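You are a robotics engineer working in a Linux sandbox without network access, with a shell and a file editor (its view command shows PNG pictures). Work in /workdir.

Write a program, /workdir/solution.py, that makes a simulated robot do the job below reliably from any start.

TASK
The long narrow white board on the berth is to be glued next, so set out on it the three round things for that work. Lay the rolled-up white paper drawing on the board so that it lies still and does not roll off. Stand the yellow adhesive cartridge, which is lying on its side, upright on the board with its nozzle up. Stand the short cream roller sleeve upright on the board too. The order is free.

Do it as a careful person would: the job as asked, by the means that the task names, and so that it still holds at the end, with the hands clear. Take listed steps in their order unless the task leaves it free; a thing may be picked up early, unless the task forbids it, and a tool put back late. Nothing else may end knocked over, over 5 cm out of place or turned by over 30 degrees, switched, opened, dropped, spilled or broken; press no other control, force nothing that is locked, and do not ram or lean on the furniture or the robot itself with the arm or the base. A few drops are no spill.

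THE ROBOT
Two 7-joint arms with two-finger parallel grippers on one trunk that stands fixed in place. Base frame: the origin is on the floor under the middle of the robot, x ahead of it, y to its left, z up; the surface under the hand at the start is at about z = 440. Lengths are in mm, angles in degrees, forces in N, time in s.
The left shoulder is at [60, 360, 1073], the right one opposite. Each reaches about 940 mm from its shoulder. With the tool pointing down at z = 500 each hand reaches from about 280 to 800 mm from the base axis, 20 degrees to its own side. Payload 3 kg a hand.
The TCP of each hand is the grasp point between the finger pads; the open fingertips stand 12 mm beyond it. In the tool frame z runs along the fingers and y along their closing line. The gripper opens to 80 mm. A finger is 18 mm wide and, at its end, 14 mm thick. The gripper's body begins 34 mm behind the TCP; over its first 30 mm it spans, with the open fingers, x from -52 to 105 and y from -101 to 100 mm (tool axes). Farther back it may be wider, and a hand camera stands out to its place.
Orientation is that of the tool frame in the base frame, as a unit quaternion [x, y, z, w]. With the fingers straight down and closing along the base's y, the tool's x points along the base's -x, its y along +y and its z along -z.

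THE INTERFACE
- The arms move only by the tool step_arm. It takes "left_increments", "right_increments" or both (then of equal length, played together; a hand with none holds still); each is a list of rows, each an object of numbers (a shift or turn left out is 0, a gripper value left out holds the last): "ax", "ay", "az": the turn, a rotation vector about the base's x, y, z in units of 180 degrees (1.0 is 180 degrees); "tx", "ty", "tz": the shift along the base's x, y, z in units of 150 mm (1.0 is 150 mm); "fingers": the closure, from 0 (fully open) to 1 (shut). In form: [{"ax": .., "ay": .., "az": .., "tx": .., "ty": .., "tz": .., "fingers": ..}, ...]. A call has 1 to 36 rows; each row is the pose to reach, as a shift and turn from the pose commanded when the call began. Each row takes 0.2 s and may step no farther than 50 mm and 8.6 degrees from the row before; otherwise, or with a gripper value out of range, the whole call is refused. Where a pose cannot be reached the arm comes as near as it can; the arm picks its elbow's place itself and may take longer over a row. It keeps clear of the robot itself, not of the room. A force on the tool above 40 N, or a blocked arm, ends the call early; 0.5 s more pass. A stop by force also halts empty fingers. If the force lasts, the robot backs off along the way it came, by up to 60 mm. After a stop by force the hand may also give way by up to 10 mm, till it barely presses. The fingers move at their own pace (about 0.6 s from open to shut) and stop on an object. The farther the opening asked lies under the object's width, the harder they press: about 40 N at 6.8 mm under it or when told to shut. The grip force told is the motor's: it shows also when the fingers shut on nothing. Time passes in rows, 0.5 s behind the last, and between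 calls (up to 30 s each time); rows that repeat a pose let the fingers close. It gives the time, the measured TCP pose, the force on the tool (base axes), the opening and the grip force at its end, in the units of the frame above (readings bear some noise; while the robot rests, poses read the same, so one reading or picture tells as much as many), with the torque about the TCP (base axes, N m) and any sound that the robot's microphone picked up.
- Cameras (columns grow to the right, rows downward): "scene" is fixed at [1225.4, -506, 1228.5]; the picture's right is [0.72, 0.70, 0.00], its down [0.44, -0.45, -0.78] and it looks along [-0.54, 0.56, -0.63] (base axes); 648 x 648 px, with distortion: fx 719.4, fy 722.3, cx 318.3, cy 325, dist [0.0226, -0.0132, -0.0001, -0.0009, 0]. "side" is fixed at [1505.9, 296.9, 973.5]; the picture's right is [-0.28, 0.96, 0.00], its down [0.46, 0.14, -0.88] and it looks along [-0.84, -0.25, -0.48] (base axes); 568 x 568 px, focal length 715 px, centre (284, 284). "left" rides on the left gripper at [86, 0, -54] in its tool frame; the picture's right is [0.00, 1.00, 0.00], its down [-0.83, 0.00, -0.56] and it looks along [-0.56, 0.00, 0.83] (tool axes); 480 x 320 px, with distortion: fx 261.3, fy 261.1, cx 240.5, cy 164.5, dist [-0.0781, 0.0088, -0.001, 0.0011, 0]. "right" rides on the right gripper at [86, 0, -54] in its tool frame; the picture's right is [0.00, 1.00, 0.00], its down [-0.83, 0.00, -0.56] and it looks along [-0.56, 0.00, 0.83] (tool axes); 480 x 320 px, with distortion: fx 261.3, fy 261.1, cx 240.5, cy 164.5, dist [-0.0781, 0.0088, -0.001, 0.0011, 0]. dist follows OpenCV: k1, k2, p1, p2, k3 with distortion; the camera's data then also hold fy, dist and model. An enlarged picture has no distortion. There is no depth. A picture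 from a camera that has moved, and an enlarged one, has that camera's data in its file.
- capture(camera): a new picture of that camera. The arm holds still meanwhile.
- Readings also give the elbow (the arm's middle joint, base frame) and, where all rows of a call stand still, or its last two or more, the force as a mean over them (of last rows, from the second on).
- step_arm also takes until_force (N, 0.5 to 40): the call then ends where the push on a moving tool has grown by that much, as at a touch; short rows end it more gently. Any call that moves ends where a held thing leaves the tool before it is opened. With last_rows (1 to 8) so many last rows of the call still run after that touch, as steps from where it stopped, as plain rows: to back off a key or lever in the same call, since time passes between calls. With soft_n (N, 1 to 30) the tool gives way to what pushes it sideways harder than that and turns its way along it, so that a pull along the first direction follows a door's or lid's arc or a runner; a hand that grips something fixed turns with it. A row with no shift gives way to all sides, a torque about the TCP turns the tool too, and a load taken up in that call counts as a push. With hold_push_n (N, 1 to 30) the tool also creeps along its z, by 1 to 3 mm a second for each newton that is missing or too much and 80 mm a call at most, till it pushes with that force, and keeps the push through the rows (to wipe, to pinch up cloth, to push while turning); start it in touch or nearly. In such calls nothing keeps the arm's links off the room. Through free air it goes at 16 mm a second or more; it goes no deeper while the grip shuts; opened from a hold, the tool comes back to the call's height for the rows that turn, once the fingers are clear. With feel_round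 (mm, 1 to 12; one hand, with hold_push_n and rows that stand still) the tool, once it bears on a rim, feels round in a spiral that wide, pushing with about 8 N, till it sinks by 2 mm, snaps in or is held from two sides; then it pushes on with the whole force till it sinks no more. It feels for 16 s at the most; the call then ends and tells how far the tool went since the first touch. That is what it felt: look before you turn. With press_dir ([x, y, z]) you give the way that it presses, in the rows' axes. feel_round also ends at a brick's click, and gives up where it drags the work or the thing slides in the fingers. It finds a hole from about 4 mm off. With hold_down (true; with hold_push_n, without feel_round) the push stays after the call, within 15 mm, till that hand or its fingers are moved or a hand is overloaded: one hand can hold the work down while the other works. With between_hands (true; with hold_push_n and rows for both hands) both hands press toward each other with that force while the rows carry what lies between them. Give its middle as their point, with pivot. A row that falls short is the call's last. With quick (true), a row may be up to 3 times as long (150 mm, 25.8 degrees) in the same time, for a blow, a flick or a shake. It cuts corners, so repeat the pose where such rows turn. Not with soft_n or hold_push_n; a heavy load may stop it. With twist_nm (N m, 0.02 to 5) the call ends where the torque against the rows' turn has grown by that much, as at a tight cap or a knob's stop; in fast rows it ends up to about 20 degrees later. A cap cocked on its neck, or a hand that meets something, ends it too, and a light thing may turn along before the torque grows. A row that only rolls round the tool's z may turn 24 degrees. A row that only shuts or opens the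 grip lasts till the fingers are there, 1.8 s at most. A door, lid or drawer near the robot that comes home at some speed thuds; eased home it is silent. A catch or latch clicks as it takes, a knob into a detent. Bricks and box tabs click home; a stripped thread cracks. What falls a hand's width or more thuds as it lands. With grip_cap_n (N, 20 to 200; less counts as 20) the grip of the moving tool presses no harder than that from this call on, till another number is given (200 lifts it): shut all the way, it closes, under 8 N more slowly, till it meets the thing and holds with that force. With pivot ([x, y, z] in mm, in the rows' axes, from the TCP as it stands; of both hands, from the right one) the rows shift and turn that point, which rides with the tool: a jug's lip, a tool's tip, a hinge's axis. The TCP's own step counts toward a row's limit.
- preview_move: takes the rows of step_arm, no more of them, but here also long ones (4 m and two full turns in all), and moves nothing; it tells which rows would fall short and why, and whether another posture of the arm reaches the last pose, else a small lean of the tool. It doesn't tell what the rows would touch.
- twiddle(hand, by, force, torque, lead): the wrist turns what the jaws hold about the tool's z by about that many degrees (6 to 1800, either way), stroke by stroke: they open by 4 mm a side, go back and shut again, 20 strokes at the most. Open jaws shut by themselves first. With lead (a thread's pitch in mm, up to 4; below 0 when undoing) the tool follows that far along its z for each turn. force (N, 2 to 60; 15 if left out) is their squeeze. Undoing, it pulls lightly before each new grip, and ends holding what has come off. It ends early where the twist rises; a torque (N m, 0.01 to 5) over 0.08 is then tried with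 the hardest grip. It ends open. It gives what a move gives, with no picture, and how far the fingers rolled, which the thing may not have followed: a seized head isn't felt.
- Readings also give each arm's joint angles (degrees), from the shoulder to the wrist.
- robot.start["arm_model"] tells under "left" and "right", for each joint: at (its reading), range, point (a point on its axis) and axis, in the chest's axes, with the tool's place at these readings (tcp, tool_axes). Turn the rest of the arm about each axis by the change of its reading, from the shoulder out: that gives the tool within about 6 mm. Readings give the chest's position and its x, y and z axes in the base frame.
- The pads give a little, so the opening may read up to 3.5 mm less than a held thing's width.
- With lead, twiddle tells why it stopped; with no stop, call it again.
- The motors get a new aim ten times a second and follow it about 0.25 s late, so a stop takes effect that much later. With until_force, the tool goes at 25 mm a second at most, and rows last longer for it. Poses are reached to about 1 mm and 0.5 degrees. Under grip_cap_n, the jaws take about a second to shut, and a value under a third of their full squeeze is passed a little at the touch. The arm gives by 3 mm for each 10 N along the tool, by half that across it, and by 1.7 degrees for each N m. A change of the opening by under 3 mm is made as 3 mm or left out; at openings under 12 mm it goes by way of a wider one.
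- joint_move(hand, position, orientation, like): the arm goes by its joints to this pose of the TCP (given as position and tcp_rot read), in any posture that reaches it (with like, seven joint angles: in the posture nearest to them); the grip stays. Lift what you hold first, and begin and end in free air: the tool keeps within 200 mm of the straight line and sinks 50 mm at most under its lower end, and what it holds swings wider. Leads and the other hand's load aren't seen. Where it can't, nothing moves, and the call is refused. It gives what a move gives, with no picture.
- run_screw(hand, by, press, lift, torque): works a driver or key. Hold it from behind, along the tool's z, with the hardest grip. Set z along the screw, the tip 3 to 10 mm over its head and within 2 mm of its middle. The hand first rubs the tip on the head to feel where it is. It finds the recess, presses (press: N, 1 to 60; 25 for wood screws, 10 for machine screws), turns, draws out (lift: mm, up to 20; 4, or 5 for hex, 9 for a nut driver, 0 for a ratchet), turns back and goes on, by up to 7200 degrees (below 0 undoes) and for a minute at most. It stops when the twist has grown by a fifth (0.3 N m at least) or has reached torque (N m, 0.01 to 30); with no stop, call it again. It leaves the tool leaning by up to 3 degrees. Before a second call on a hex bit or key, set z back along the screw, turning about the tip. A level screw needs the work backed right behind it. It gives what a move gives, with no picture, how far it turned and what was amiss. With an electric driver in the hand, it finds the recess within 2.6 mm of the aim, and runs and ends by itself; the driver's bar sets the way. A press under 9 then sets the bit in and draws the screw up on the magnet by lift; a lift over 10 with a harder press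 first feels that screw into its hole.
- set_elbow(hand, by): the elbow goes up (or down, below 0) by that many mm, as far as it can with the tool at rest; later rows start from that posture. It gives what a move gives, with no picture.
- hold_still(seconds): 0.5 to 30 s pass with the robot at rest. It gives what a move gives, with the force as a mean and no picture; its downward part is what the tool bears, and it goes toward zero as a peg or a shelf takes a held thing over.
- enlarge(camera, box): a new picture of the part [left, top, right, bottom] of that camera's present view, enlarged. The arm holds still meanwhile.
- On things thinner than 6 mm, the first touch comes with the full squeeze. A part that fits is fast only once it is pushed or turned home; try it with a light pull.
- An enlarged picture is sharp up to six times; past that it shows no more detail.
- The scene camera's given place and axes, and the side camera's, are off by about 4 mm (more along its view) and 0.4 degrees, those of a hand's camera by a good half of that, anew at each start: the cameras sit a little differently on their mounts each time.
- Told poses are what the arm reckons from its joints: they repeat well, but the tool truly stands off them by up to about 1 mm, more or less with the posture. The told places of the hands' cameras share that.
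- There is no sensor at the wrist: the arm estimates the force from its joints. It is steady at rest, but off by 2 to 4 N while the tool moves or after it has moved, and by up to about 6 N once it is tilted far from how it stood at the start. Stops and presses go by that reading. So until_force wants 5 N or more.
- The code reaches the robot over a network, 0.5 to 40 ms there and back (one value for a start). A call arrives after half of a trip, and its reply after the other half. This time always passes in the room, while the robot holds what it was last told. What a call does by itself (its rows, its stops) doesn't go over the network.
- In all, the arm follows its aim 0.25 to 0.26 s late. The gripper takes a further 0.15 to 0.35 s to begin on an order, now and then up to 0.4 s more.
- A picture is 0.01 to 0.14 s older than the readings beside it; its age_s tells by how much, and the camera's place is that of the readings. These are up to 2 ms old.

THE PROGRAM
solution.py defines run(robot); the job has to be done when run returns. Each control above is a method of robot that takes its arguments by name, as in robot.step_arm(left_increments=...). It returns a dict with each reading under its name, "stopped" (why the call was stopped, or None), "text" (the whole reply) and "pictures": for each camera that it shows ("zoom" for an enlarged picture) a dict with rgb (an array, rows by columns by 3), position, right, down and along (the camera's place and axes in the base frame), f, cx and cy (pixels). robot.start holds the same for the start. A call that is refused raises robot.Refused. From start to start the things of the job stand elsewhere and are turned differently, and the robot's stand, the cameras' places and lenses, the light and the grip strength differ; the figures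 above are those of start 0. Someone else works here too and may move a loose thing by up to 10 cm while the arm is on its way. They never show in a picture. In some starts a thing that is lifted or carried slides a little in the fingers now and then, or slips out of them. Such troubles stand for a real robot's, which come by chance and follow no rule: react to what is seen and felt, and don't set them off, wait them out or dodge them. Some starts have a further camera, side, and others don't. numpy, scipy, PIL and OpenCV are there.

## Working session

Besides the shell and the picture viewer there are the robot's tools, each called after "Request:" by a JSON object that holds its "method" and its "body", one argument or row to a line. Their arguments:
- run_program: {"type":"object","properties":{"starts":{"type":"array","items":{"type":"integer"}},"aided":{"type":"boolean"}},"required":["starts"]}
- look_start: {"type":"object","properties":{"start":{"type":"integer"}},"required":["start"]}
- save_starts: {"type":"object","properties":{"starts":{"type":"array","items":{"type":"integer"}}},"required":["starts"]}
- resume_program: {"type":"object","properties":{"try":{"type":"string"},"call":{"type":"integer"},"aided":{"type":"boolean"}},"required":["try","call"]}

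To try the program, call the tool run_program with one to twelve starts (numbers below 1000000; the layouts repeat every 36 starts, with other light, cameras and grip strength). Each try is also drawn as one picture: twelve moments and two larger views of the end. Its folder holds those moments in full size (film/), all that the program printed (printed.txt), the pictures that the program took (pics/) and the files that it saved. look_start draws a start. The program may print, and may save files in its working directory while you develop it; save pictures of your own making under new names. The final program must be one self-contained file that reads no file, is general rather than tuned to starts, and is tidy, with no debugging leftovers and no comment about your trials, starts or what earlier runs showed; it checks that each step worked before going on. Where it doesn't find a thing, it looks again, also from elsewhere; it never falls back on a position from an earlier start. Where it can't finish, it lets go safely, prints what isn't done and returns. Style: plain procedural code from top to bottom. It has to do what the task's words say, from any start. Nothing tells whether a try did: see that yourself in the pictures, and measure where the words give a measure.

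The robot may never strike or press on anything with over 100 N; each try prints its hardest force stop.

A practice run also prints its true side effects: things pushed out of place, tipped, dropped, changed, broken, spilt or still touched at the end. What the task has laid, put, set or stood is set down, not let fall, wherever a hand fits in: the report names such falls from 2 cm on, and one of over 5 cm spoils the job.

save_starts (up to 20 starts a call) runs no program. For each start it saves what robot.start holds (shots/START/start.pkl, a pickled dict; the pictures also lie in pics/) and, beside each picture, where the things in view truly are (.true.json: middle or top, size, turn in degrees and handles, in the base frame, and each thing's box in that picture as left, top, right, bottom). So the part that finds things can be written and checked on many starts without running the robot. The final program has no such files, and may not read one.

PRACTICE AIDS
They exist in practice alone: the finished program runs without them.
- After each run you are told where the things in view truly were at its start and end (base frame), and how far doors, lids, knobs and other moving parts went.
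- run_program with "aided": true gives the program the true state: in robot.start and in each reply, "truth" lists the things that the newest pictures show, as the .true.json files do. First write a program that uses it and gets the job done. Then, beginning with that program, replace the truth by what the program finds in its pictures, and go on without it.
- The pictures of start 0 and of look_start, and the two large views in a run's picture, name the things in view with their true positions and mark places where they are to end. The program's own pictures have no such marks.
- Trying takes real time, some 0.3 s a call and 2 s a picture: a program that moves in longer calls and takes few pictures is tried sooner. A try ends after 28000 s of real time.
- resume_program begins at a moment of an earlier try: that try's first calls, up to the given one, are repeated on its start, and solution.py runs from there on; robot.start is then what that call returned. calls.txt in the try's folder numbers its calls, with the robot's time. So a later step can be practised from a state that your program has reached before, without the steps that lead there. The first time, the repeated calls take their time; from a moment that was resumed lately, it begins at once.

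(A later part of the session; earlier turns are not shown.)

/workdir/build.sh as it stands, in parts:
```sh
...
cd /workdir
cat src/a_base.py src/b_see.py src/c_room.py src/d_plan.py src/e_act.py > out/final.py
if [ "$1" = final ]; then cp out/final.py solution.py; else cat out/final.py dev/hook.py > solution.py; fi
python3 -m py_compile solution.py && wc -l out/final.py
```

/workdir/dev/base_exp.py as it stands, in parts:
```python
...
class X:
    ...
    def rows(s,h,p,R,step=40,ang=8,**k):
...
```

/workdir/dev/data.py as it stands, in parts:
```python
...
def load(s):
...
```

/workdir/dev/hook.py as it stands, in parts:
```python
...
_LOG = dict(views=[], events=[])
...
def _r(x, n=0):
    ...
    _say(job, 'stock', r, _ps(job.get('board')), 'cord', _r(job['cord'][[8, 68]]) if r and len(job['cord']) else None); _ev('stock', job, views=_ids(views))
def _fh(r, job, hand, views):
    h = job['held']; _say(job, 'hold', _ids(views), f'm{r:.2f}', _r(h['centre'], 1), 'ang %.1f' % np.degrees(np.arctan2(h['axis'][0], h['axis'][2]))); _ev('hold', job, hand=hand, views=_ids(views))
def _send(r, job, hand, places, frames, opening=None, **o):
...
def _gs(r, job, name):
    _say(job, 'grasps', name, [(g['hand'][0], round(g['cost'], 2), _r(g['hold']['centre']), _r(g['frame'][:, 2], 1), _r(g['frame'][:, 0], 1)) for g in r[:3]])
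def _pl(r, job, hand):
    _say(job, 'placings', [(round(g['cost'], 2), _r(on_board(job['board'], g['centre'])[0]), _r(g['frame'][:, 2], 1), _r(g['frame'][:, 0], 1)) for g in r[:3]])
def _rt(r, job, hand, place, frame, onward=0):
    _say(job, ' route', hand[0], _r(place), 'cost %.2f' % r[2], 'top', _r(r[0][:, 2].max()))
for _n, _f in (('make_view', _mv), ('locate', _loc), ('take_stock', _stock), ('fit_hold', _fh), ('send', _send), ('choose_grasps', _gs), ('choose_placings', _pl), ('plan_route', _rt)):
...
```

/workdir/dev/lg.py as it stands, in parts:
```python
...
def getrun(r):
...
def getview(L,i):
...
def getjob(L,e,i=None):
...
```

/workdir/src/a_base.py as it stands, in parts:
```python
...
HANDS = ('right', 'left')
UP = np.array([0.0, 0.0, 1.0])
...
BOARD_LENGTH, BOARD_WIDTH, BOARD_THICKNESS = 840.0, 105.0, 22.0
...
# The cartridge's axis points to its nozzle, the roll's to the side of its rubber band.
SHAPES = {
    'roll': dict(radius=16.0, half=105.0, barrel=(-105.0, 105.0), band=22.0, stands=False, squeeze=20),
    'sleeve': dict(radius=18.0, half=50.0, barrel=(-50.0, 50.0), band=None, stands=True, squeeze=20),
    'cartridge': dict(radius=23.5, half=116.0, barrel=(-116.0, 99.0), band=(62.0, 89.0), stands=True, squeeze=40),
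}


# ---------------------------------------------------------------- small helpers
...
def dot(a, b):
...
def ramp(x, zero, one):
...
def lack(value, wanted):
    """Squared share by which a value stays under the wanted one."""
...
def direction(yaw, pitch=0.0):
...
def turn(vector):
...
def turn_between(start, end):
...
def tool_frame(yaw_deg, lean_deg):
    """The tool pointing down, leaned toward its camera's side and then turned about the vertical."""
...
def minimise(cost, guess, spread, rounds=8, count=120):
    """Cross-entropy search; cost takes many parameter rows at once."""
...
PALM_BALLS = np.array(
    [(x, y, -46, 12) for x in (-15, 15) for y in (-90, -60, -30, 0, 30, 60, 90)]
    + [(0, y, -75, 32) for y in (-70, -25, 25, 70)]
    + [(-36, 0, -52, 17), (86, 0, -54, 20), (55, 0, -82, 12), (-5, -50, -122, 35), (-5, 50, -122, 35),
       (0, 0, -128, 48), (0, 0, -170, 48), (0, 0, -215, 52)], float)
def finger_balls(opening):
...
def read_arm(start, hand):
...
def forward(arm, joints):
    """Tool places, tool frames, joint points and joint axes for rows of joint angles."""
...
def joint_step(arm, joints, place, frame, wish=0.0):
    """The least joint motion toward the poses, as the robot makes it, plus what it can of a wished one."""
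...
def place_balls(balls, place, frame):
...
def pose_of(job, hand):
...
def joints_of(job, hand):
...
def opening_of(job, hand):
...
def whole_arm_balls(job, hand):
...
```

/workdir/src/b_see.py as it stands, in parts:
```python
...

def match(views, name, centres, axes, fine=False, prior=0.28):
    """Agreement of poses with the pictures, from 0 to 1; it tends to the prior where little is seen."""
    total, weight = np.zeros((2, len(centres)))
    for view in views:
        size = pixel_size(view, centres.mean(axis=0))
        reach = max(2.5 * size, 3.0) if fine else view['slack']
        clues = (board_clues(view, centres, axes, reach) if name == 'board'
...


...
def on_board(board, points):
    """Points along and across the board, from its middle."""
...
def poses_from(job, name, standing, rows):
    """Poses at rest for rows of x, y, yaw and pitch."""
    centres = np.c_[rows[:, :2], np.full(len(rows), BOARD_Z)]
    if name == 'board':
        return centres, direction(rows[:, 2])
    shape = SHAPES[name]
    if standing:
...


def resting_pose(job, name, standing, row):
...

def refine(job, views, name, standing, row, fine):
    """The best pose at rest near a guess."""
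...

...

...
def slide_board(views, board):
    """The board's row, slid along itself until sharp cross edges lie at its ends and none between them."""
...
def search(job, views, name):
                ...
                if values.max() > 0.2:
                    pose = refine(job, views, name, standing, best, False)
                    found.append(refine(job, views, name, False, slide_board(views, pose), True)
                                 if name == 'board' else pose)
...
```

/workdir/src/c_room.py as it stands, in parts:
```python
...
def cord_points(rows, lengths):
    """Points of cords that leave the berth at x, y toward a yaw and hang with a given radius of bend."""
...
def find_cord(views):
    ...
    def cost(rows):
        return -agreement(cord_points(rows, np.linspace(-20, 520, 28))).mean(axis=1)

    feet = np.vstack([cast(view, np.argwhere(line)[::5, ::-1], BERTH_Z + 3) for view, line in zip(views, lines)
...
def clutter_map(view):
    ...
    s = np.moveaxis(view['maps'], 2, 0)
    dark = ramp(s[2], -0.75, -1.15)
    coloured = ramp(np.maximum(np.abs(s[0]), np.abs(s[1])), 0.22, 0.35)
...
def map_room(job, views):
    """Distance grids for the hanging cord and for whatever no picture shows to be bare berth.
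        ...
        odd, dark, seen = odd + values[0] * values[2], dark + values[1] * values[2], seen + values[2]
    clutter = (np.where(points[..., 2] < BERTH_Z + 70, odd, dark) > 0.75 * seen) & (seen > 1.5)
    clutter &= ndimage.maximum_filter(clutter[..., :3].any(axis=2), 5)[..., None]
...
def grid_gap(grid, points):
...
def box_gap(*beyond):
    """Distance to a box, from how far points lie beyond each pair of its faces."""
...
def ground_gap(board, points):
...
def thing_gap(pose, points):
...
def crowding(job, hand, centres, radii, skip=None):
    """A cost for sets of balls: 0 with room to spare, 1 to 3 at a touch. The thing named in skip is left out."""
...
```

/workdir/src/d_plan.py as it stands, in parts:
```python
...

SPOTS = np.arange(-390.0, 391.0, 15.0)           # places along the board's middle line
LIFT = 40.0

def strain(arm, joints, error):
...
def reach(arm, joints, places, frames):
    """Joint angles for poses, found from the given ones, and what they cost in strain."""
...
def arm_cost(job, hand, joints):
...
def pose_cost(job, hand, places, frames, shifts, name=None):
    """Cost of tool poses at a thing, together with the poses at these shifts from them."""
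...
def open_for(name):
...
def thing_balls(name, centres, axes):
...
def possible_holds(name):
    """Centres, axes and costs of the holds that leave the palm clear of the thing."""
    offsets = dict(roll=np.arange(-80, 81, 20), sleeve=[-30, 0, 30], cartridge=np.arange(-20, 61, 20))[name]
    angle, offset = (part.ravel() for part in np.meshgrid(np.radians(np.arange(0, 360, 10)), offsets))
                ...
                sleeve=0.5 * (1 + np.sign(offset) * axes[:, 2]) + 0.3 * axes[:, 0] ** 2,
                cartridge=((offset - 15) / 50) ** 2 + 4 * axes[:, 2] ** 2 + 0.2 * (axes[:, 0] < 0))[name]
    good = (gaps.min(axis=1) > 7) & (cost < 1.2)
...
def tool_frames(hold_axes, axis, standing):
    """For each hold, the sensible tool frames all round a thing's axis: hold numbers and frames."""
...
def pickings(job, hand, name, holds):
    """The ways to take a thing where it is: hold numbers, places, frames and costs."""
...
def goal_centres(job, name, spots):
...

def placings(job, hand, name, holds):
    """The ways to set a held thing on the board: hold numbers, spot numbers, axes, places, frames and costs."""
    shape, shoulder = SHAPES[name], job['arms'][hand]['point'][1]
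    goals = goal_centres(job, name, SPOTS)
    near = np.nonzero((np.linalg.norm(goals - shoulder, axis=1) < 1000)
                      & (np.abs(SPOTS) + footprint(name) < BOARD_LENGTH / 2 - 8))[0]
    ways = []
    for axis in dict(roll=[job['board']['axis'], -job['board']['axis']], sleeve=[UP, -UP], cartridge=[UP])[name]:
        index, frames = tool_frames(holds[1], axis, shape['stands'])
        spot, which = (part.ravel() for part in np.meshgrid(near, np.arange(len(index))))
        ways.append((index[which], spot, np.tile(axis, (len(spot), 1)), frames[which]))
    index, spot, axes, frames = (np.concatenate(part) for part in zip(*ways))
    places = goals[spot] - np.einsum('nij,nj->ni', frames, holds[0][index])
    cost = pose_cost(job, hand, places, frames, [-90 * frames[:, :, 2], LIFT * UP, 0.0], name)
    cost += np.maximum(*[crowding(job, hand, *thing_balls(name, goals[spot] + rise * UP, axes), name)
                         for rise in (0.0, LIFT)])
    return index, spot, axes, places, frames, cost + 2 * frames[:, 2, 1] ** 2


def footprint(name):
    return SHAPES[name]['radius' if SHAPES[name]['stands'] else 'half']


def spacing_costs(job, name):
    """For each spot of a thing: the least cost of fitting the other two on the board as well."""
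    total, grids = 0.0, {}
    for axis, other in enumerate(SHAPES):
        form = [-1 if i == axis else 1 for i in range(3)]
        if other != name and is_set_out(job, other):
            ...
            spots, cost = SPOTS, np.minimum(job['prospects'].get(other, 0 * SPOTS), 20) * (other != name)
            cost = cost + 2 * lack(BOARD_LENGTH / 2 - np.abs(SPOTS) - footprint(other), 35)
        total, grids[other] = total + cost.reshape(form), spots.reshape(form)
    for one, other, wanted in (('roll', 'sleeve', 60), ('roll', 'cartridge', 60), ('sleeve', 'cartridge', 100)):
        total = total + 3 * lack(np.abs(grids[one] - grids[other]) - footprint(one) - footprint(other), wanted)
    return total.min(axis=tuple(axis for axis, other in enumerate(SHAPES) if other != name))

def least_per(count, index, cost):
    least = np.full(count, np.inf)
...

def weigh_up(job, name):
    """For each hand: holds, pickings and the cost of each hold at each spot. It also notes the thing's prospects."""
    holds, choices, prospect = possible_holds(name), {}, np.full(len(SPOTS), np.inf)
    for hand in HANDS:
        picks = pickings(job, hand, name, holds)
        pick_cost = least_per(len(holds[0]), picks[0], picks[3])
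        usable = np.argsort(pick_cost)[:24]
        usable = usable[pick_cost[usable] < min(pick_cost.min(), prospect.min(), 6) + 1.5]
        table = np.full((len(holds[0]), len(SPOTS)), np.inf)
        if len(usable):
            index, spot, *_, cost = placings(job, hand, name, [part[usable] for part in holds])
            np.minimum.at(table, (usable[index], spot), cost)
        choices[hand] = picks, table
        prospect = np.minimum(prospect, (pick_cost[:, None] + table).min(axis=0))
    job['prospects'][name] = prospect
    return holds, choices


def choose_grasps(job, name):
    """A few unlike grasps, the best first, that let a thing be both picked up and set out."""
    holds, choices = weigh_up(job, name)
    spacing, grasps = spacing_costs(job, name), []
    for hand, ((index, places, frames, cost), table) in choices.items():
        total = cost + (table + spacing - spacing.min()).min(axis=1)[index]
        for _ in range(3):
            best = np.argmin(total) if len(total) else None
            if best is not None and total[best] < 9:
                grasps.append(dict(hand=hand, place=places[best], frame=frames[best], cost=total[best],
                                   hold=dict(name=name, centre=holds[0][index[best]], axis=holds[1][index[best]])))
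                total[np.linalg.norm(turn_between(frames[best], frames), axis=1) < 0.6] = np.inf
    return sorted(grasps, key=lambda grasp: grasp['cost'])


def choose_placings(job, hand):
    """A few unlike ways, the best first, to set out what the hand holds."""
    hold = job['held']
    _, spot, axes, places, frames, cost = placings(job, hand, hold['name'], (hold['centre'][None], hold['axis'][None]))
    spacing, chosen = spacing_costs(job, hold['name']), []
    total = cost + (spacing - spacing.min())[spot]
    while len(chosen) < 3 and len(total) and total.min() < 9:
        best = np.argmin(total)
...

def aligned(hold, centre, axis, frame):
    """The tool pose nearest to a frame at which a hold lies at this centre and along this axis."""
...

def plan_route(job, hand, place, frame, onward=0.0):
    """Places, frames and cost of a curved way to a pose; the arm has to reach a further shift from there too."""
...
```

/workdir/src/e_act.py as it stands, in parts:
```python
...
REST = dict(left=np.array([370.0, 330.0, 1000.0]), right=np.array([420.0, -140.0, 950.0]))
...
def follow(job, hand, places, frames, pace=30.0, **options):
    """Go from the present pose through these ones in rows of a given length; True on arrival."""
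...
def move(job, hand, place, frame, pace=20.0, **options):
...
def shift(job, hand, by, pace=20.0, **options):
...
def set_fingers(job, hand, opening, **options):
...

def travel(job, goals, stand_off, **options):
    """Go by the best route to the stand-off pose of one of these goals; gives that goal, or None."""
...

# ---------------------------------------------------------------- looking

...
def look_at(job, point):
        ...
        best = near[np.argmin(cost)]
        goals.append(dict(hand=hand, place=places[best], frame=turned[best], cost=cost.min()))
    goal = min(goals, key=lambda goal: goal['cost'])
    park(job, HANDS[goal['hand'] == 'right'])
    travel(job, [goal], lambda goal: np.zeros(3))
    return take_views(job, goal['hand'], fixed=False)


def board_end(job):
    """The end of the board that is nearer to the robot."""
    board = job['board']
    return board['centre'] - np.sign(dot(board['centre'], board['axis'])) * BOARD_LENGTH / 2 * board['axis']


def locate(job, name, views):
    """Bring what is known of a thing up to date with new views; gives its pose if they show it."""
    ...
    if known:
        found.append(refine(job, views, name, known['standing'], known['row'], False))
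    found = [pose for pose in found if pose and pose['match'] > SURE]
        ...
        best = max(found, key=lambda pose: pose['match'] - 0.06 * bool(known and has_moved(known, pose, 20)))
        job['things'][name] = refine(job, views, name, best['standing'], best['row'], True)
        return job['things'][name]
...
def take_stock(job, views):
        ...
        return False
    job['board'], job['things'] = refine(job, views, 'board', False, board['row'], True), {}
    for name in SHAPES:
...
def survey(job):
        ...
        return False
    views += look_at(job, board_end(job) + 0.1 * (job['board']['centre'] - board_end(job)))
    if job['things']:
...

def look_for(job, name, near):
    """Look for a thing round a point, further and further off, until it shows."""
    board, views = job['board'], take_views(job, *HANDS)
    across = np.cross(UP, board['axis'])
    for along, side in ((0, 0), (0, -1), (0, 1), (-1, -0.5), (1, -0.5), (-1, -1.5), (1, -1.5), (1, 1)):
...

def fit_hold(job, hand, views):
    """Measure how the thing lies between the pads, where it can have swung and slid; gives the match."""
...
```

View /workdir/out/a.png

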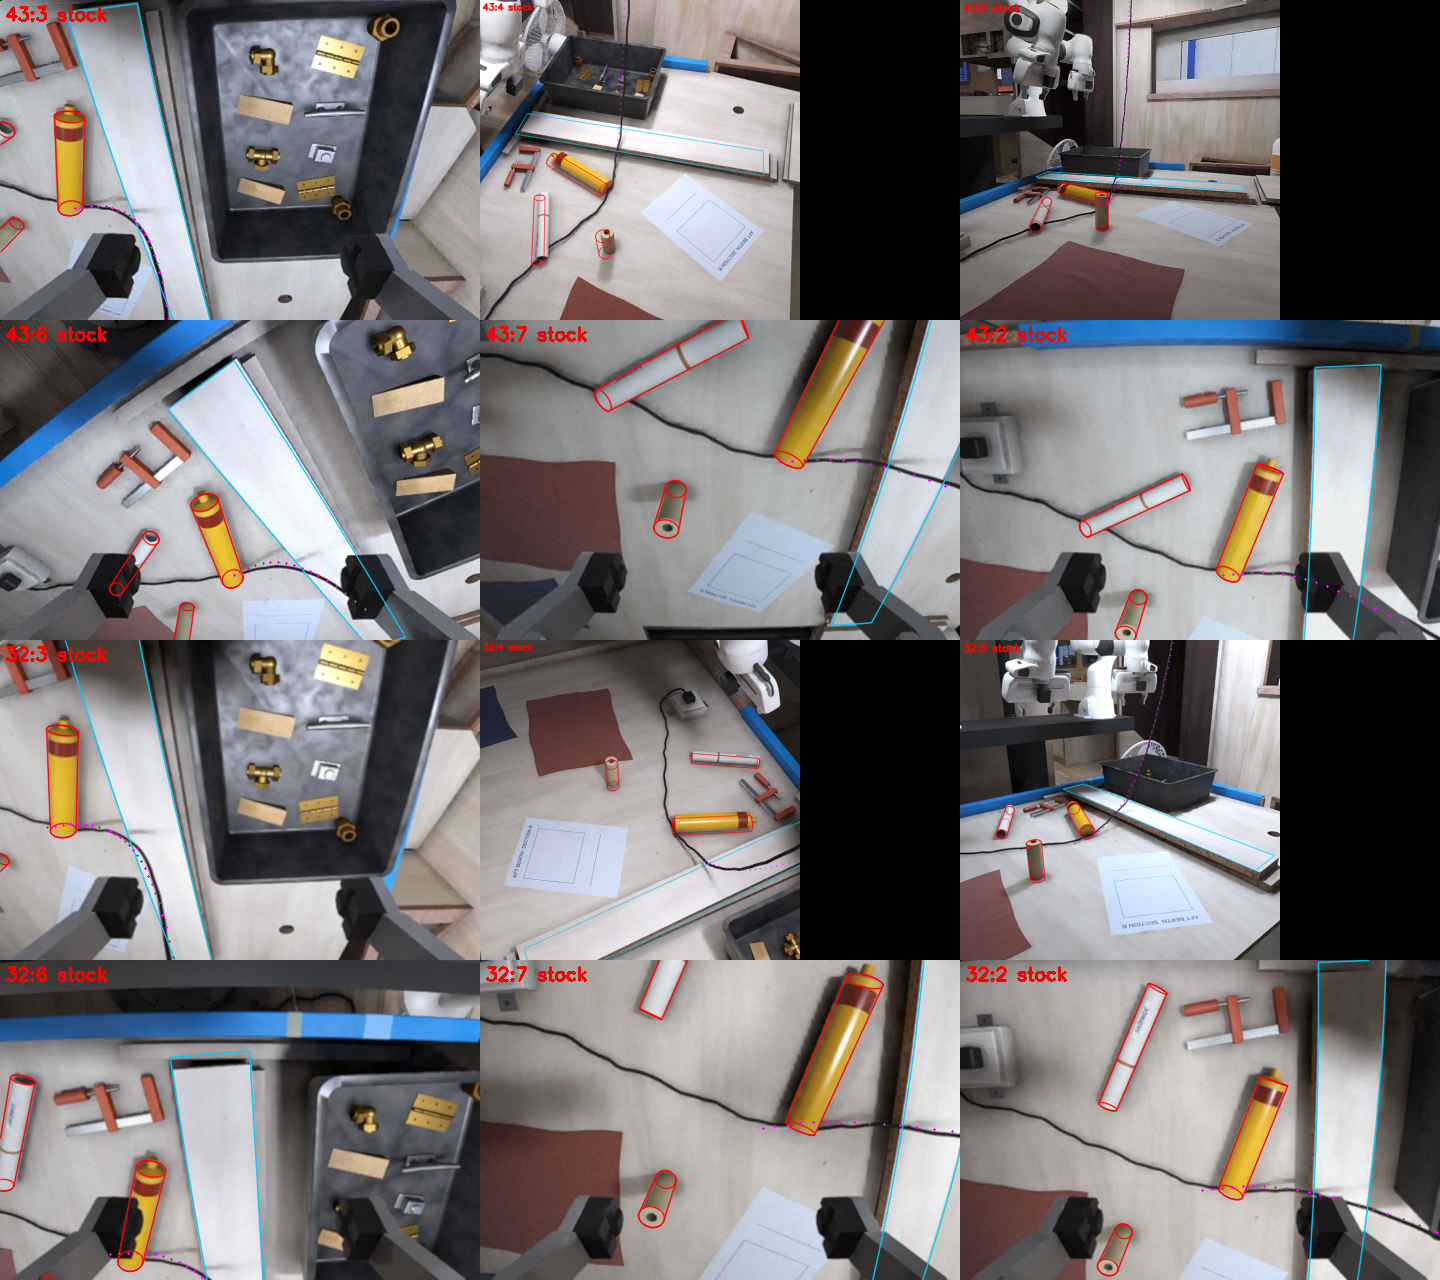

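```bash
cd /workdir && python3 - <<'EOF'
def sub(path, pairs):
    s=open(path).read()
    for a,b in pairs:
        if isinstance(a,tuple):
            i=s.index(a[0]); j=s.index(a[1],i) if a[1] else len(s); s=s[:i]+b+s[j:]
        else:
            assert a in s,(path,a); s=s.replace(a,b)
    open(path,'w').write(s)
open('dev/edit.py','w').write('''def sub(path, pairs):
    s=open(path).read()
    for a,b in pairs:
        if isinstance(a,tuple):
            i=s.index(a[0]); j=s.index(a[1],i) if a[1] else len(s); s=s[:i]+b+s[j:]
        else:
            assert a in s,(path,a); s=s.replace(a,b)
    open(path,'w').write(s)
''')
sub('src/a_base.py',[(("SHAPES = {","\n\n\n# ----"),'''SHAPES = {
    'roll': dict(radius=16.0, half=105.0, barrel=(-105.0, 105.0), band=22.0, stands=False),
    'sleeve': dict(radius=18.0, half=50.0, barrel=(-50.0, 50.0), stands=True),
    'cartridge': dict(radius=24.0, half=116.0, barrel=(-116.0, 99.0), band=(62.0, 89.0), stands=True),
}
SQUEEZE = dict(roll=20, sleeve=20, cartridge=40)                           # N
HELD_WIDTH = dict(roll=(25, 36), sleeve=(12, 39), cartridge=(41, 52))     # the sleeve is foam and squashes''')])
sub('src/b_see.py',[
("def match(views, name, centres, axes, fine=False, prior=0.28):","def match(views, name, centres, axes, fine=None, prior=0.28):"),
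("it tends to the prior where little is seen.\"\"\"","it tends to the prior where little is seen.\n\n    Edges may be off by each camera's slack, or by about as many mm as fine says.\n    \"\"\""),
("reach = max(2.5 * size, 3.0) if fine else view['slack']","reach = max(2.5 * size, fine) if fine else view['slack']"),
("def refine(job, views, name, standing, row, fine):","def refine(job, views, name, standing, row, fine=None):"),
("best, False)","best)"),("slide_board(views, pose), True)","slide_board(views, pose), 3.0)"),
("        return centres, direction(rows[:, 2])\n","        axes = direction(rows[:, 2])\n        return centres, axes * np.where(dot(axes, centres) < 0, -1, 1)[:, None]\n"),
("Poses at rest for rows of x, y, yaw and pitch.","Poses at rest for rows of x, y, yaw and pitch; the board's axis points away from the robot."),
])
sub('src/c_room.py',[
("        return -agreement(cord_points(rows, np.linspace(-20, 520, 28))).mean(axis=1)\n",
 "        return ramp(rows[:, 3], 240, 500) - agreement(cord_points(rows, np.linspace(-20, 520, 28))).mean(axis=1)\n"),
("dark = ramp(s[2], -0.75, -1.15)","dark = ramp(s[2], -0.6, -1.0)"),
("> 0.75 * seen)","> 0.7 * seen)"),
])
sub('src/d_plan.py',[
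("SPOTS = np.arange(-390.0, 391.0, 15.0)           # places along the board's middle line\nLIFT = 40.0",
 "SPOTS = np.arange(-390.0, 391.0, 10.0)           # places along the board's middle line\nLIFT = 40.0                                      # height at which carrying begins and ends"),
("cartridge=np.arange(-20, 61, 20))","cartridge=[-10, 0, 10])"),
("cartridge=((offset - 15) / 50) ** 2 + 4 * axes[:, 2] ** 2 + 0.2 * (axes[:, 0] < 0))","cartridge=((offset - 7) / 25) ** 2 + 4 * axes[:, 2] ** 2 + 0.4 * (axes[:, 0] < 0))"),
(("def placings(","def footprint"),'''def placings(job, hand, name, holds):
    """The ways to set a held thing on the board: hold and spot numbers, axes, hovers, places, frames and costs.

    The hover is the shift from which the thing comes down; it lies farther back where the cord hangs low.
    """
    shape, along = SHAPES[name], job['board']['axis']
    goals = goal_centres(job, name, SPOTS)
    hovers = LIFT * UP - np.outer([0, 35, 70], along)
    tight = np.array([crowding(job, hand, *thing_balls(name, goals + hover, UP if shape['stands'] else along), name)
                      for hover in [*hovers, 6 * UP]])
    hover = hovers[np.argmin(tight[:3] + [[0.0], [0.05], [0.1]], axis=0)]
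    behind_cord = np.minimum.accumulate(grid_gap(job['cord grid'], goals + 60 * UP)) < 45
    spot_cost = np.maximum(tight[:3].min(axis=0), tight[3]) + 3 * behind_cord
    near = np.nonzero((np.linalg.norm(goals - job['arms'][hand]['point'][1], axis=1) < 1000) & (spot_cost < 6)
                      & (np.abs(SPOTS) + footprint(name) < BOARD_LENGTH / 2 - 8))[0]
    near = near[spot_cost[near] < spot_cost[near].min(initial=6) + 2.5]
    ways = []
    for axis in dict(roll=[along, -along], sleeve=[UP, -UP], cartridge=[UP])[name]:
        index, frames = tool_frames(holds[1], axis, shape['stands'])
        spot, which = (part.ravel() for part in np.meshgrid(near, np.arange(len(index))))
        ways.append((index[which], spot, np.tile(axis, (len(spot), 1)), frames[which]))
    index, spot, axes, frames = (np.concatenate(part) for part in zip(*ways))
    places = goals[spot] - np.einsum('nij,nj->ni', frames, holds[0][index])
    cost = pose_cost(job, hand, places, frames, [-90 * frames[:, :, 2], hover[spot], 0.0], name)
    return index, spot, axes, hover[spot], places, frames, cost + spot_cost[spot] + 2 * frames[:, 2, 1] ** 2


'''),
("np.abs(SPOTS) - footprint(other), 35)","np.abs(SPOTS) - footprint(other), 25)"),
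("(('roll', 'sleeve', 60), ('roll', 'cartridge', 60), ('sleeve', 'cartridge', 100))","(('roll', 'sleeve', 50), ('roll', 'cartridge', 50), ('sleeve', 'cartridge', 65))"),
("total = total + 3 * lack(","total = total + 5 * lack("),
(("def weigh_up(","def aligned"),'''def weigh_up(job, name):
    """For each hand: its pickings, and the cost of each hold at each spot. It also notes the thing's prospects."""
    holds, choices, prospect = possible_holds(name), {}, np.full(len(SPOTS), np.inf)
    for hand in HANDS:
        index, places, frames, cost = pickings(job, hand, name, holds)
        for place, frame in job['failed grasps']:
            cost += 2 * ((np.linalg.norm(places - place, axis=1) < 25) & (dot(frames[:, :, 0], frame[:, 0]) > 0.8))
        easiest = np.argsort(cost)
        easiest = easiest[np.sort(np.unique(index[easiest], return_index=True)[1])][:30]
        easiest = easiest[cost[easiest] < min(cost.min(), prospect.min(), 6) + 2]
        table = np.full((len(holds[0]), len(SPOTS)), np.inf)
        if len(easiest):
            which, spot, *_, turned, effort = placings(job, hand, name, [part[index[easiest]] for part in holds])
            if len(which):
                effort += 0.15 * np.linalg.norm(turn_between(frames[easiest][which], turned), axis=1)
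                np.minimum.at(table, (index[easiest][which], spot), effort)
            prospect = np.minimum(prospect, (cost[easiest, None] + table[index[easiest]]).min(axis=0))
        choices[hand] = index, places, frames, cost, table
    job['prospects'][name] = prospect
    return holds, choices


def unlike_best(job, hand, frames, cost):
    """Numbers and costs of up to three good poses that differ in turn; less turning from now is better."""
    chosen = []
    if len(cost):
        cost = cost + 0.08 * np.linalg.norm(turn_between(pose_of(job, hand)[1], frames), axis=1)
    while len(chosen) < 3 and cost.min(initial=np.inf) < 10:
        best = np.argmin(cost)
        chosen.append((best, cost[best]))
        cost[np.linalg.norm(turn_between(frames[best], frames), axis=1) < 0.5] = np.inf
    return chosen


def choose_grasps(job, name):
    """A few goals, the best first, for taking a thing so that it can also be set out."""
    holds, choices = weigh_up(job, name)
    spacing, goals = spacing_costs(job, name), []
    for hand, (index, places, frames, cost, table) in choices.items():
        later = (table + spacing - spacing.min()).min(axis=1)
        goals += [dict(hand=hand, place=places[i], frame=frames[i], hover=-130 * frames[i, :, 2], cost=total,
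                       hold=dict(name=name, centre=holds[0][index[i]], axis=holds[1][index[i]]))
                  for i, total in unlike_best(job, hand, frames, cost + later[index])]
    return sorted(goals, key=lambda goal: goal['cost'])


def choose_placings(job, hand):
    """A few goals, the best first, for setting out what the hand holds."""
    hold, name = job['held'], job['held']['name']
    _, spot, axes, hovers, places, frames, cost = placings(job, hand, name, (hold['centre'][None], hold['axis'][None]))
    spacing = spacing_costs(job, name)
    return [dict(hand=hand, place=places[i], frame=frames[i], hover=hovers[i], cost=total,
                 axis=axes[i], centre=goal_centres(job, name, SPOTS[spot[i]]))
            for i, total in unlike_best(job, hand, frames, cost + (spacing - spacing.min())[spot])]


'''),
(("def least_per(","def weigh_up"),""),
(("def plan_route(",None),'''def plan_route(job, goal):
    """Places, frames and cost of a way in three legs to a goal's hover, from where the arm can reach the goal."""
    hand, hold, place, frame = goal['hand'], job['held'], goal['place'] + goal['hover'], goal['frame']
    arm, joints, (start_place, start_frame) = job['arms'][hand], joints_of(job, hand), pose_of(job, hand)
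    end_joints = reach(arm, joints, place[None], frame[None])[0][0]
    balls = np.vstack([PALM_BALLS, finger_balls(opening_of(job, hand))])
    if hold:
        balls = np.vstack([balls, np.column_stack(thing_balls(hold['name'], hold['centre'], hold['axis']))])
    shares = np.linspace(0, 1, 90)[:, None]
    swing = forward(arm, joints + shares * (end_joints - joints))[1]
    swing = turn(shares * turn_between(swing[-1], frame) + (1 - shares) * turn_between(swing[0], start_frame)) @ swing
    span = np.linalg.norm(place - start_place) + 100 * np.abs(end_joints - joints).max()
    steps = int(np.clip(span / 80, 3, 8))
    weights = np.array([np.interp(np.arange(4 * steps + 1), [0, steps, 3 * steps, 4 * steps], one) for one in np.eye(4)]).T

    def course(rows):
        """A row holds the two corners, as shifts from the straight line, and the share of the turn made at each."""
        corners = np.tile(np.c_[start_place + np.outer([0, 0.25, 0.75, 1], place - start_place), [0, 0.25, 0.75, 1]],
                          (len(rows), 1, 1))
        corners[:, 1:3] += rows.reshape(-1, 2, 4)
        points = weights @ corners
        return points[..., :3], swing[np.round(np.clip(points[..., 3], 0, 1) * (len(swing) - 1)).astype(int)]

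    def cost(rows):
        places, frames = course(rows)
        tracked, strained = [np.tile(joints, (len(rows), 1))], 0.0
        for step_place, step_frame in [*zip(np.swapaxes(places, 0, 1), np.swapaxes(frames, 0, 1)),
                                       (place - goal['hover'] / 2, frame), (goal['place'], frame)][1:]:
            moved = tracked[-1]
            for _ in range(3):
                moved, error = joint_step(arm, moved, step_place, step_frame)
                moved = np.clip(moved, *arm['range'].T)
            tracked.append(moved)
            strained = np.maximum(strained, 0.4 * strain(arm, moved, error / 3))
        centres = place_balls(balls, places, frames)
        low = (ground_gap(job['board'], centres) - balls[:, 3]).min(axis=-1)
        tight = (crowding(job, hand, centres, balls[:, 3]) + 4 * lack(low, 32)
                 + arm_cost(job, hand, np.stack(tracked[:-2], axis=1).reshape(-1, 7)).reshape(len(rows), -1))
        length = np.linalg.norm(np.diff(places, axis=1), axis=2).sum(axis=1)
        height = low.mean(axis=1) / 400 if hold else 0.1 * lack(low, 150).mean(axis=1)
        return (tight.max(axis=1) + 2 * tight.mean(axis=1) + strained + length / 1500 + height
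                + 0.1 * np.abs(rows[:, 3::4]).sum(axis=1))

    size = min(0.3 * span + 15, 130)
    row, value = minimise(cost, [0, 0, 0.3 * size, 0] * 2, [size, size, size, 0.2] * 2, rounds=9, count=112)
    places, frames = course(row[None])
    return places[0], frames[0], value


'''),
])
sub('src/e_act.py',[
(("def travel(","# ---------------------------------------------------------------- looking"),'''def travel(job, goals, **options):
    """Go by the best route to the hover of one of these goals; gives that goal, or None."""
    best = None
    for goal in goals:
        if best is None or goal['cost'] + 1.2 < best[0]:
            places, frames, cost = plan_route(job, goal)
            if cost < 8 and (best is None or goal['cost'] + cost < best[0]):
                best = goal['cost'] + cost, goal, places, frames
    if best is None:
        return None
    _, goal, places, frames = best
    return goal if follow(job, goal['hand'], places[1:], frames[1:], 22.0 if job['held'] else 32.0, **options) else None


def park(job, hand):
    if np.linalg.norm(pose_of(job, hand)[0] - REST[hand]) > 20:
        travel(job, [dict(hand=hand, place=REST[hand], frame=tool_frame(0, 12), hover=0.0, cost=0.0)])


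'''),
("frame=turned[best], cost=cost.min()))","frame=turned[best], hover=0.0, cost=cost.min()))"),
("    travel(job, [goal], lambda goal: np.zeros(3))\n","    travel(job, [goal])\n"),
(("def board_end(","def locate"),'''def board_end(job):
    """A point of the board close to its end at the robot."""
    return job['board']['centre'] - 0.45 * BOARD_LENGTH * job['board']['axis']


'''),
("known['row'], False))","known['row']))"),("best['row'], True)","best['row'], 3.0)"),
("job['board'], job['things'] = refine(job, views, 'board', False, board['row'], True), {}","job['board'], job['things'] = board, {}"),
(("    views += look_at(job, board_end(job) + 0.1","def look_for"),'''    views = [view for view in views[2:] if view['camera'] in HANDS] + look_at(job, board_end(job))
    if job['things']:
        views += look_at(job, np.mean([pose['centre'] for pose in job['things'].values()], axis=0))
    take_stock(job, views + take_views(job))
    return True


'''),
(("def fit_hold(",None),'''def fit_hold(job, hand):
    """Look how the thing lies between the pads, where it can have swung and slid; gives the match."""
    hold, (place, frame), views = job['held'], pose_of(job, hand), take_views(job, hand, fixed=False)

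    def holds(rows):
        swung = turn(rows[:, :1] * [0, 1, 0])
        axes = swung @ hold['axis']
        return swung @ hold['centre'] + rows[:, 1:2] * axes + rows[:, 2:3] * np.cross([0, 1, 0], axes), axes

    def agreement(rows, fine=None):
        centres, axes = holds(rows)
        centres = centres + rows[:, 3:] * [0, 1, 0]
        return match(views, hold['name'], place + centres @ frame.T, axes @ frame.T, fine)

    row = np.zeros(4)
    for fine, spread in ((None, [0.2, 12, 4, 1.5]), (3.0, [0.06, 4, 3, 1.5]), (1.2, [0.03, 2, 1.5, 0.7])):
        row, _ = minimise(lambda rows: np.abs(rows) @ [0.1, 0.001, 0.002, 0.002] - agreement(rows, fine), row, spread)
    value = agreement(row[None])[0]
    if value > 0.5:
        centres, axes = holds(row[None])
        job['held'] = dict(name=hold['name'], centre=centres[0], axis=axes[0])
    return value


# ---------------------------------------------------------------- picking up and setting down

def still_holds(job, hand):
    least, most = HELD_WIDTH[job['held']['name']]
    return least < opening_of(job, hand) < most


def let_go(job, hand, name):
    """Open by a little, let the thing settle, open further and draw the hand back."""
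    job['held'] = None
    if HELD_WIDTH[name][0] < opening_of(job, hand) < HELD_WIDTH[name][1]:
        set_fingers(job, hand, 2 * SHAPES[name]['radius'] + 4)
    set_fingers(job, hand, max(open_for(name), min(opening_of(job, hand) + 6, 80)))
    shift(job, hand, -90 * pose_of(job, hand)[1][:, 2], 12.0)


def pick_up(job, name):
    """Take a thing, looking at it twice on the way in; gives the hand that holds it, or None."""
    grasps, planned = choose_grasps(job, name), job['things'][name]
    if not grasps:
        return None
    hand = grasps[0]['hand']
    park(job, HANDS[hand == 'right'])
    grasp = travel(job, [grasp for grasp in grasps if grasp['hand'] == hand], opening=open_for(name))
    if grasp is None:
        job['failed grasps'].append((grasps[0]['place'], grasps[0]['frame']))
        return None
    hold, frame = grasp['hold'], grasp['frame']
    for back, limit in ((130, 22), (55, 12)):
        if back < 130:
            move(job, hand, place - back * frame[:, 2], frame, 12.0)
        pose = locate(job, name, take_views(job, hand, fixed=False))
        if pose is None or pose['standing'] != planned['standing'] or has_moved(planned, pose, limit):
            shift(job, hand, (back - 130) * frame[:, 2])
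            return None
        planned, sign = pose, np.sign(dot(pose['axis'], frame @ hold['axis']))
        place, frame = aligned(hold, pose['centre'], sign * pose['axis'], frame)
    if not follow(job, hand, place - np.outer([42, 0], frame[:, 2]), np.array([frame, frame]), 5.0, until_force=7):
        move(job, hand, place, frame, 5.0, until_force=5)
    if np.linalg.norm(pose_of(job, hand)[0] - place) < 6:
        set_fingers(job, hand, 0.0, grip_cap_n=SQUEEZE[name])
        job['held'] = dict(name=name, centre=hold['centre'], axis=sign * hold['axis'])
        if still_holds(job, hand):
            del job['things'][name]
            return hand
    job['failed grasps'].append((place, frame))
    let_go(job, hand, name)
    return None


def touch_down(job, hand, place, frame):
    """Lower the held thing until it bears, at about the given pose; True if it does."""
    for _ in range(3):
        before = pose_of(job, hand)[0][2]
        if move(job, hand, place - 14 * UP, frame, 2.5, until_force=5) or not still_holds(job, hand):
            return False
        height = pose_of(job, hand)[0][2]
        if height < place[2] + 2 or before - height < 1.5:
            break
    return True


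def held_pose(job, hand):
    place, frame = pose_of(job, hand)
    return place + frame @ job['held']['centre'], frame @ job['held']['axis']


def put_down(job, hand):
    """Carry the held thing to the board and set it down by touch; True once it is released there."""
    name, goal = job['held']['name'], None
    shift(job, hand, LIFT * UP, 8.0)
    for _ in range(6):
        if not still_holds(job, hand):
            return False
        fit_hold(job, hand)
        if goal:
            place, frame = aligned(job['held'], goal['centre'], goal['axis'], goal['frame'])
        if not goal or max(np.linalg.norm(place - goal['place']), 90 * np.linalg.norm(turn_between(frame, goal['frame']))) > 18:
            goal = travel(job, choose_placings(job, hand))
            continue
        if move(job, hand, place + 12 * UP, frame, 8.0) and touch_down(job, hand, place, frame):
            fit_hold(job, hand)
            centre, axis = held_pose(job, hand)
            if dot(axis, goal['axis']) > np.cos(np.radians(5)) and centre[2] < goal['centre'][2] + 10:
                row = np.r_[centre[:2], np.arctan2(axis[1], axis[0]), 0.0]
                job['things'][name] = resting_pose(job, name, SHAPES[name]['stands'], row)
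                let_go(job, hand, name)
                return True
        if still_holds(job, hand):
            follow(job, hand, place + np.array([12 * UP, goal['hover']]), np.array([frame, frame]), 8.0)
    return False


def set_out(job, name):
    """One attempt at a thing; afterwards the hand is empty."""
    job['last seen'][name] = job['things'][name]['centre']
    hand = pick_up(job, name)
    if hand is None:
        return
    if not put_down(job, hand):
        if still_holds(job, hand):
            shift(job, hand, -250 * UP, 5.0, until_force=7)
        job['last seen'][name] = pose_of(job, hand)[0]
        let_go(job, hand, name)
    check_things(job)


def check_things(job):
    """Let things come to rest, then see where each of them is."""
    job['reading'] = job['robot'].hold_still(seconds=1.5)
    views = take_views(job, *HANDS)
    for name in SHAPES:
        locate(job, name, views)


def run(robot):
    job = {'robot': robot, 'reading': robot.start, 'arms': {hand: read_arm(robot.start, hand) for hand in HANDS},
           'held': None, 'things': {}, 'last seen': {}, 'prospects': {}, 'failed grasps': []}
    if not survey(job):
        print('Not done: the board was not found, so nothing is set out.')
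        return
    for name in job['things']:
        weigh_up(job, name)
    tries, checked = dict.fromkeys(SHAPES, 0), False
    while True:
        waiting = [name for name in SHAPES if not is_set_out(job, name) and tries[name] < 8]
        if waiting:
            name, checked = waiting[0], False
            tries[name] += 1
            if name in job['things'] or look_for(job, name):
                if not is_set_out(job, name):
                    set_out(job, name)
            else:
                tries[name] += 3
        elif checked:
            break
        else:
            for hand in HANDS:
                park(job, hand)
            check_things(job)
            checked = True
    missing = [name for name in SHAPES if not is_set_out(job, name)]
    print('Not done: ' + ', '.join(missing) + ' not set out on the board.' if missing else 'All three are set out.')
'''),
("def look_for(job, name, near):\n    \"\"\"Look for a thing round a point, further and further off, until it shows.\"\"\"\n    board, views = job['board'], take_views(job, *HANDS)\n",
 "def look_for(job, name):\n    \"\"\"Look for a thing round the place where it was last, further and further off, until it shows.\"\"\"\n    board, views = job['board'], take_views(job, *HANDS)\n    near = job['last seen'].get(name, (board_end(job) + board['centre']) / 2)\n"),
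])
sub('dev/hook.py',[("def _fh(r, job, hand, views):\n","def _fh(r, job, hand):\n    views = [dict(id=len(_LOG['views']) - 1)]\n"),
("def _rt(r, job, hand, place, frame, onward=0):\n","def _rt(r, job, goal):\n    hand, place = goal['hand'], goal['place'] + goal['hover']\n"),
("round(g['cost'], 2)","float(round(g['cost'], 2))"),
("_r(g['frame'][:, 2], 1), _r(g['frame'][:, 0], 1)) for g in r[:3]])","_r(g['frame'][:, 2], 1), _r(g['frame'][:, 0], 1)) for g in r[:2]])"),
])
EOF
cat > dev/mock.py <<'EOF'
"""Kinematic mock: real survey (room maps), true things of any layout, no pictures."""
import sys; sys.path.insert(0,'/workdir/dev')
import os; os.environ['OPENBLAS_NUM_THREADS']='1'
import lg
from lg import *
G=vars(lg)
SURVEYS={(650,186):['009_start0','009_start17'],(700,136):['009_start7','009_start43','009_start11','009_start9'],(399,591):['009_start13'],(700,186):['009_start14'],(650,136):['009_start32','009_start34']}
class Robot:
    def __init__(s,job,boxes): s.job=job; s.gaps={}; s.boxes=boxes; s.rows=0; s.thing=None; s.margin=99; s.start=dict(pictures={}); s.short=0
    def hold_still(s,**k): return s.job['reading']
    def step_arm(s,**k):
        job=s.job; hand='left' if 'left_increments' in k else 'right'; arm=job['arms'][hand]; r=dict(job['reading']); r['stopped']=None
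        p0,F0=pose_of(job,hand); q=joints_of(job,hand)[None]
        for row in k[hand+'_increments']:
            p=p0+150*np.array([row[c] for c in('tx','ty','tz')]); F=turn(np.pi*np.array([row[c] for c in('ax','ay','az')]))@F0
            for _ in range(5): q,e=joint_step(arm,q,p,F); q=np.clip(q,*arm['range'].T)
            s.short=max(s.short,e[0]); s.margin=min(s.margin,np.degrees(np.minimum(q-arm['range'][:,0],arm['range'][:,1]-q).min()))
            tp,tF,_,_=forward(arm,q); s.rows+=1
            if 'fingers' in row: r[hand+'_gripper_width']=max(80*(1-row['fingers']),2*SHAPES[s.thing]['radius']-2 if s.thing else 0)
            r[hand+'_position']=tp[0].tolist(); r[hand+'_tcp_rot']=Rotation.from_matrix(tF[0]).as_quat().tolist(); r[hand+'_joint angles']=np.degrees(q[0]).tolist()
            j=dict(job,reading=r); c,R=whole_arm_balls(j,hand)
            if job['held']:
                hc,ha=held_pose(j,hand); tc,tR=thing_balls(job['held']['name'],hc,ha)
                if (ground_gap(job['board'],tc)-tR).min()>20 or on_board(job['board'],hc)[1]>-40: c,R=np.vstack([c,tc]),np.r_[R,tR]
            g=dict(cord=(np.linalg.norm(c[:,None]-job['cord'],axis=2).min(1)-R-3).min())
            for n,t in job['things'].items():
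                if n!=s.thing: g['things']=min(g.get('things',999),(thing_gap(t,c)-R).min())
            al,ac=on_board(s.tb,c)
            for n,(a0,a1,c0,c1,z) in s.boxes.items(): g[n]=(box_gap(np.abs(al-(a0+a1)/2)-(a1-a0)/2,np.abs(ac-(c0+c1)/2)-(c1-c0)/2,c[:,2]-z)-R).min()
            for n,v in g.items():
                if v<s.gaps.get(n,(999,))[0]: s.gaps[n]=(v,s.thing and s.thing[0]+('+' if job['held'] else '-'))
            if k.get('until_force')==5 and job['held'] and hc[2]<=goal_centres(job,s.thing,0.)[2]+0.5: r['stopped']='touch'; break
        return r
def trial(s,verbose=False,mod=None):
    T=load(s)[1]; bc=tuple(np.round(T['board'][0][:2]).astype(int)); key=bc if bc in SURVEYS else (bc[0],136)
    own=[n for n in SURVEYS[key] if n.endswith(f'start{s}')]
    L=getrun(own[0] if own else SURVEYS[key][s%len(SURVEYS[key])]); e=[e for e in L['events'] if e['kind']=='stock'][-1]
    job=getjob(L,e); job['reading']=L['end']; job.update({'last seen':{},'failed grasps':[]})
    b=job['board']=dict(job['board']); b['axis']=b['axis']*np.sign(b['axis']@b['centre'])
    map_room(job,[getview(L,i) for i in e['views']])
    d=np.r_[np.array(bc)-key,0]; b['centre']=b['centre']+d; job['cord']=job['cord']+d
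    for g in('cord grid','clutter grid'): job[g]=np.roll(job[g],int(d[1]/10),axis=1)
    def tp(k): c,a=T[k]; return resting_pose(job,k,k=='sleeve',np.r_[c[:2],np.arctan2(a[1],a[0]),0.])
    job['things']={k:tp(k) for k in SHAPES}
    if mod: mod(job)
    R=job['robot']=Robot(job,dict(crate=(-385,-15,122,400,565),rail=(-515,-485,-540,500,500),clamp=(-420,-310,-250,-90,460),socket=(-390,-290,-665,-565,503))); R.tb=dict(centre=T['board'][0],axis=T['board'][1])
    G['take_views']=lambda *a,**k:[]; G['locate']=lambda job,name,views:job['things'].get(name); G['fit_hold']=lambda *a:1
    out=[]; t0=time.time()
    def spy(n,f):
        o=G.setdefault('_o_'+n,G[n])
        def g(*a,**k): r=o(*a,**k); f(r,*a); return r
        G[n]=g
    rd=lambda v:np.round(v,1).tolist()
    spy('plan_route',lambda r,job,goal:out.append(f'r{r[2]:.1f}'))
    spy('choose_grasps',lambda r,job,name:out.append(f"| {name[0].upper()} {r[0]['hand'][0]}{r[0]['cost']:.1f}"+(f" h{rd(r[0]['hold']['centre'])} z{rd(r[0]['frame'][:,2])} x{rd(r[0]['frame'][:,0])}" if verbose else '') if r else f'| {name} none'))
    spy('choose_placings',lambda r,job,hand:out.append(f"@{on_board(job['board'],r[0]['centre'])[0]:.0f} {r[0]['cost']:.1f}"+(f" z{rd(r[0]['frame'][:,2])} x{rd(r[0]['frame'][:,0])}" if verbose else '') if r else '@none'))
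    for name in job['things']: weigh_up(job,name)
    for name in SHAPES:
        for _ in range(2):
            if name in job['things'] and not is_set_out(job,name): R.thing=name; G['set_out'](job,name)
    R.thing=None
    for h in HANDS: park(job,h)
    print(f'{s:2d}',''.join('Y' if is_set_out(job,k) else 'n' for k in SHAPES),*out,'||',*[f'{k[:4]}{v[0]:.0f}{v[1]}' for k,v in R.gaps.items() if v[0]<25],f'mg{R.margin:.0f} sh{R.short:.0f} rows{R.rows} {time.time()-t0:.0f}s',flush=True)
    return job
if __name__=='__main__':
    for s in sys.argv[2:]: trial(int(s),sys.argv[1]=='v')
EOF
./build.sh; (python3 dev/mock.py v 1 0 13 > out/e0.txt 2>&1 & python3 dev/mock.py v 43 17 14 > out/e1.txt 2>&1; wait; cat out/e0.txt out/e1.txt)
```

```text
1250 out/final.py
 1 YYY | R r2.8 h[-39.4, 0.0, 8.9] z[-0.2, 0.1, -1.0] x[0.9, -0.4, -0.2] r0.2 @-120 2.2 z[0.2, 0.0, -1.0] x[-1.0, -0.1, -0.2] r1.2 | S r0.8 h[-0.0, 0.0, 32.0] z[-0.0, 0.0, -1.0] x[-1.0, 0.0, 0.0] r0.2 @-280 0.8 z[-0.0, 0.0, -1.0] x[-1.0, 0.0, 0.0] r0.5 | C r4.4 h[-10.0, 0.0, 2.0] z[0.1, 0.2, -1.0] x[-1.0, 0.3, 0.0] r0.1 @-380 4.5 z[-0.5, 0.9, 0.0] x[0.0, -0.0, 1.0] r8.0 r7.9 r1.8 || cord-1r+ thin-6c- crat21r+ mg12 sh0 rows292 23s
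 0 YYn | R r1.1 h[-39.4, 0.0, 8.9] z[0.1, -0.1, -1.0] x[-0.8, 0.6, -0.2] r0.1 @-100 0.9 z[0.2, 0.0, -1.0] x[-1.0, -0.1, -0.2] r1.0 | S r0.3 h[-0.0, 0.0, 32.0] z[-0.0, 0.0, -1.0] x[-1.0, 0.0, 0.0] r0.3 @-270 0.3 z[-0.0, 0.0, -1.0] x[-1.0, 0.0, 0.0] r0.5 | cartridge none | cartridge none r0.3 || cord24r+ crat21r- mg7 sh0 rows186 19s
13 YYn | R l8.7 h[-40.0, 0.0, 2.0] z[-0.1, -0.1, -1.0] x[-0.6, 0.8, 0.0] r0.2 @-90 5.2 z[-0.1, 0.1, -1.0] x[-0.7, -0.8, 0.0] r5.7 | S l5.7 h[10.3, 0.0, 30.2] z[-0.2, -0.3, -0.9] x[0.6, 0.7, -0.3] r0.3 @-240 4.6 z[-0.3, 0.1, -0.9] x[0.9, -0.2, -0.3] r0.5 | cartridge none | cartridge none r0.3 || cord21r+ rail23r- mg2 sh0 rows285 18s
43 YYn | R r3.1 h[-39.4, 0.0, 8.9] z[0.1, -0.2, -1.0] x[-0.4, 0.9, -0.2] r0.1 @-110 2.8 z[0.2, 0.0, -1.0] x[-1.0, -0.1, -0.2] r1.9 | S r0.3 h[-0.0, 0.0, 32.0] z[-0.0, 0.0, -1.0] x[-1.0, 0.0, 0.0] r0.3 @-380 0.3 z[-0.0, 0.0, -1.0] x[-1.0, 0.0, 0.0] r0.5 | cartridge none | cartridge none r0.3 || cord-6r+ crat20r+ mg9 sh0 rows194 23s
17 YYn | R r0.8 h[-39.4, 0.0, 8.9] z[0.1, 0.1, -1.0] x[-0.8, -0.5, -0.2] r0.2 @-110 0.5 z[0.2, 0.0, -1.0] x[-1.0, -0.1, -0.2] r0.9 | S r1.2 h[10.3, 0.0, 30.2] z[0.2, 0.3, -0.9] x[-0.5, -0.8, -0.3] r0.8 | S r1.2 h[10.3, 0.0, 30.2] z[0.3, 0.1, -0.9] x[-0.9, -0.2, -0.3] r0.6 @-280 0.2 z[0.1, 0.3, -0.9] x[-0.3, -0.9, -0.3] r0.4 | cartridge none | cartridge none r0.3 || cord19r+ crat21r+ mg0 sh7 rows215 18s
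14 YYn | R r1.5 h[59.1, 0.0, 12.4] z[-0.1, -0.1, -1.0] x[-0.6, -0.8, 0.2] r0.1 @-120 0.9 z[0.2, 0.0, -1.0] x[1.0, 0.1, 0.2] r0.9 | S r0.6 h[-10.3, 0.0, 30.2] z[0.3, -0.0, -0.9] x[0.9, -0.0, 0.3] r0.2 @-290 0.4 z[0.3, -0.0, -0.9] x[0.9, -0.0, 0.3] r0.5 | cartridge none | cartridge none r0.3 || cord20s+ crat19r- mg1 sh0 rows196 17s
```

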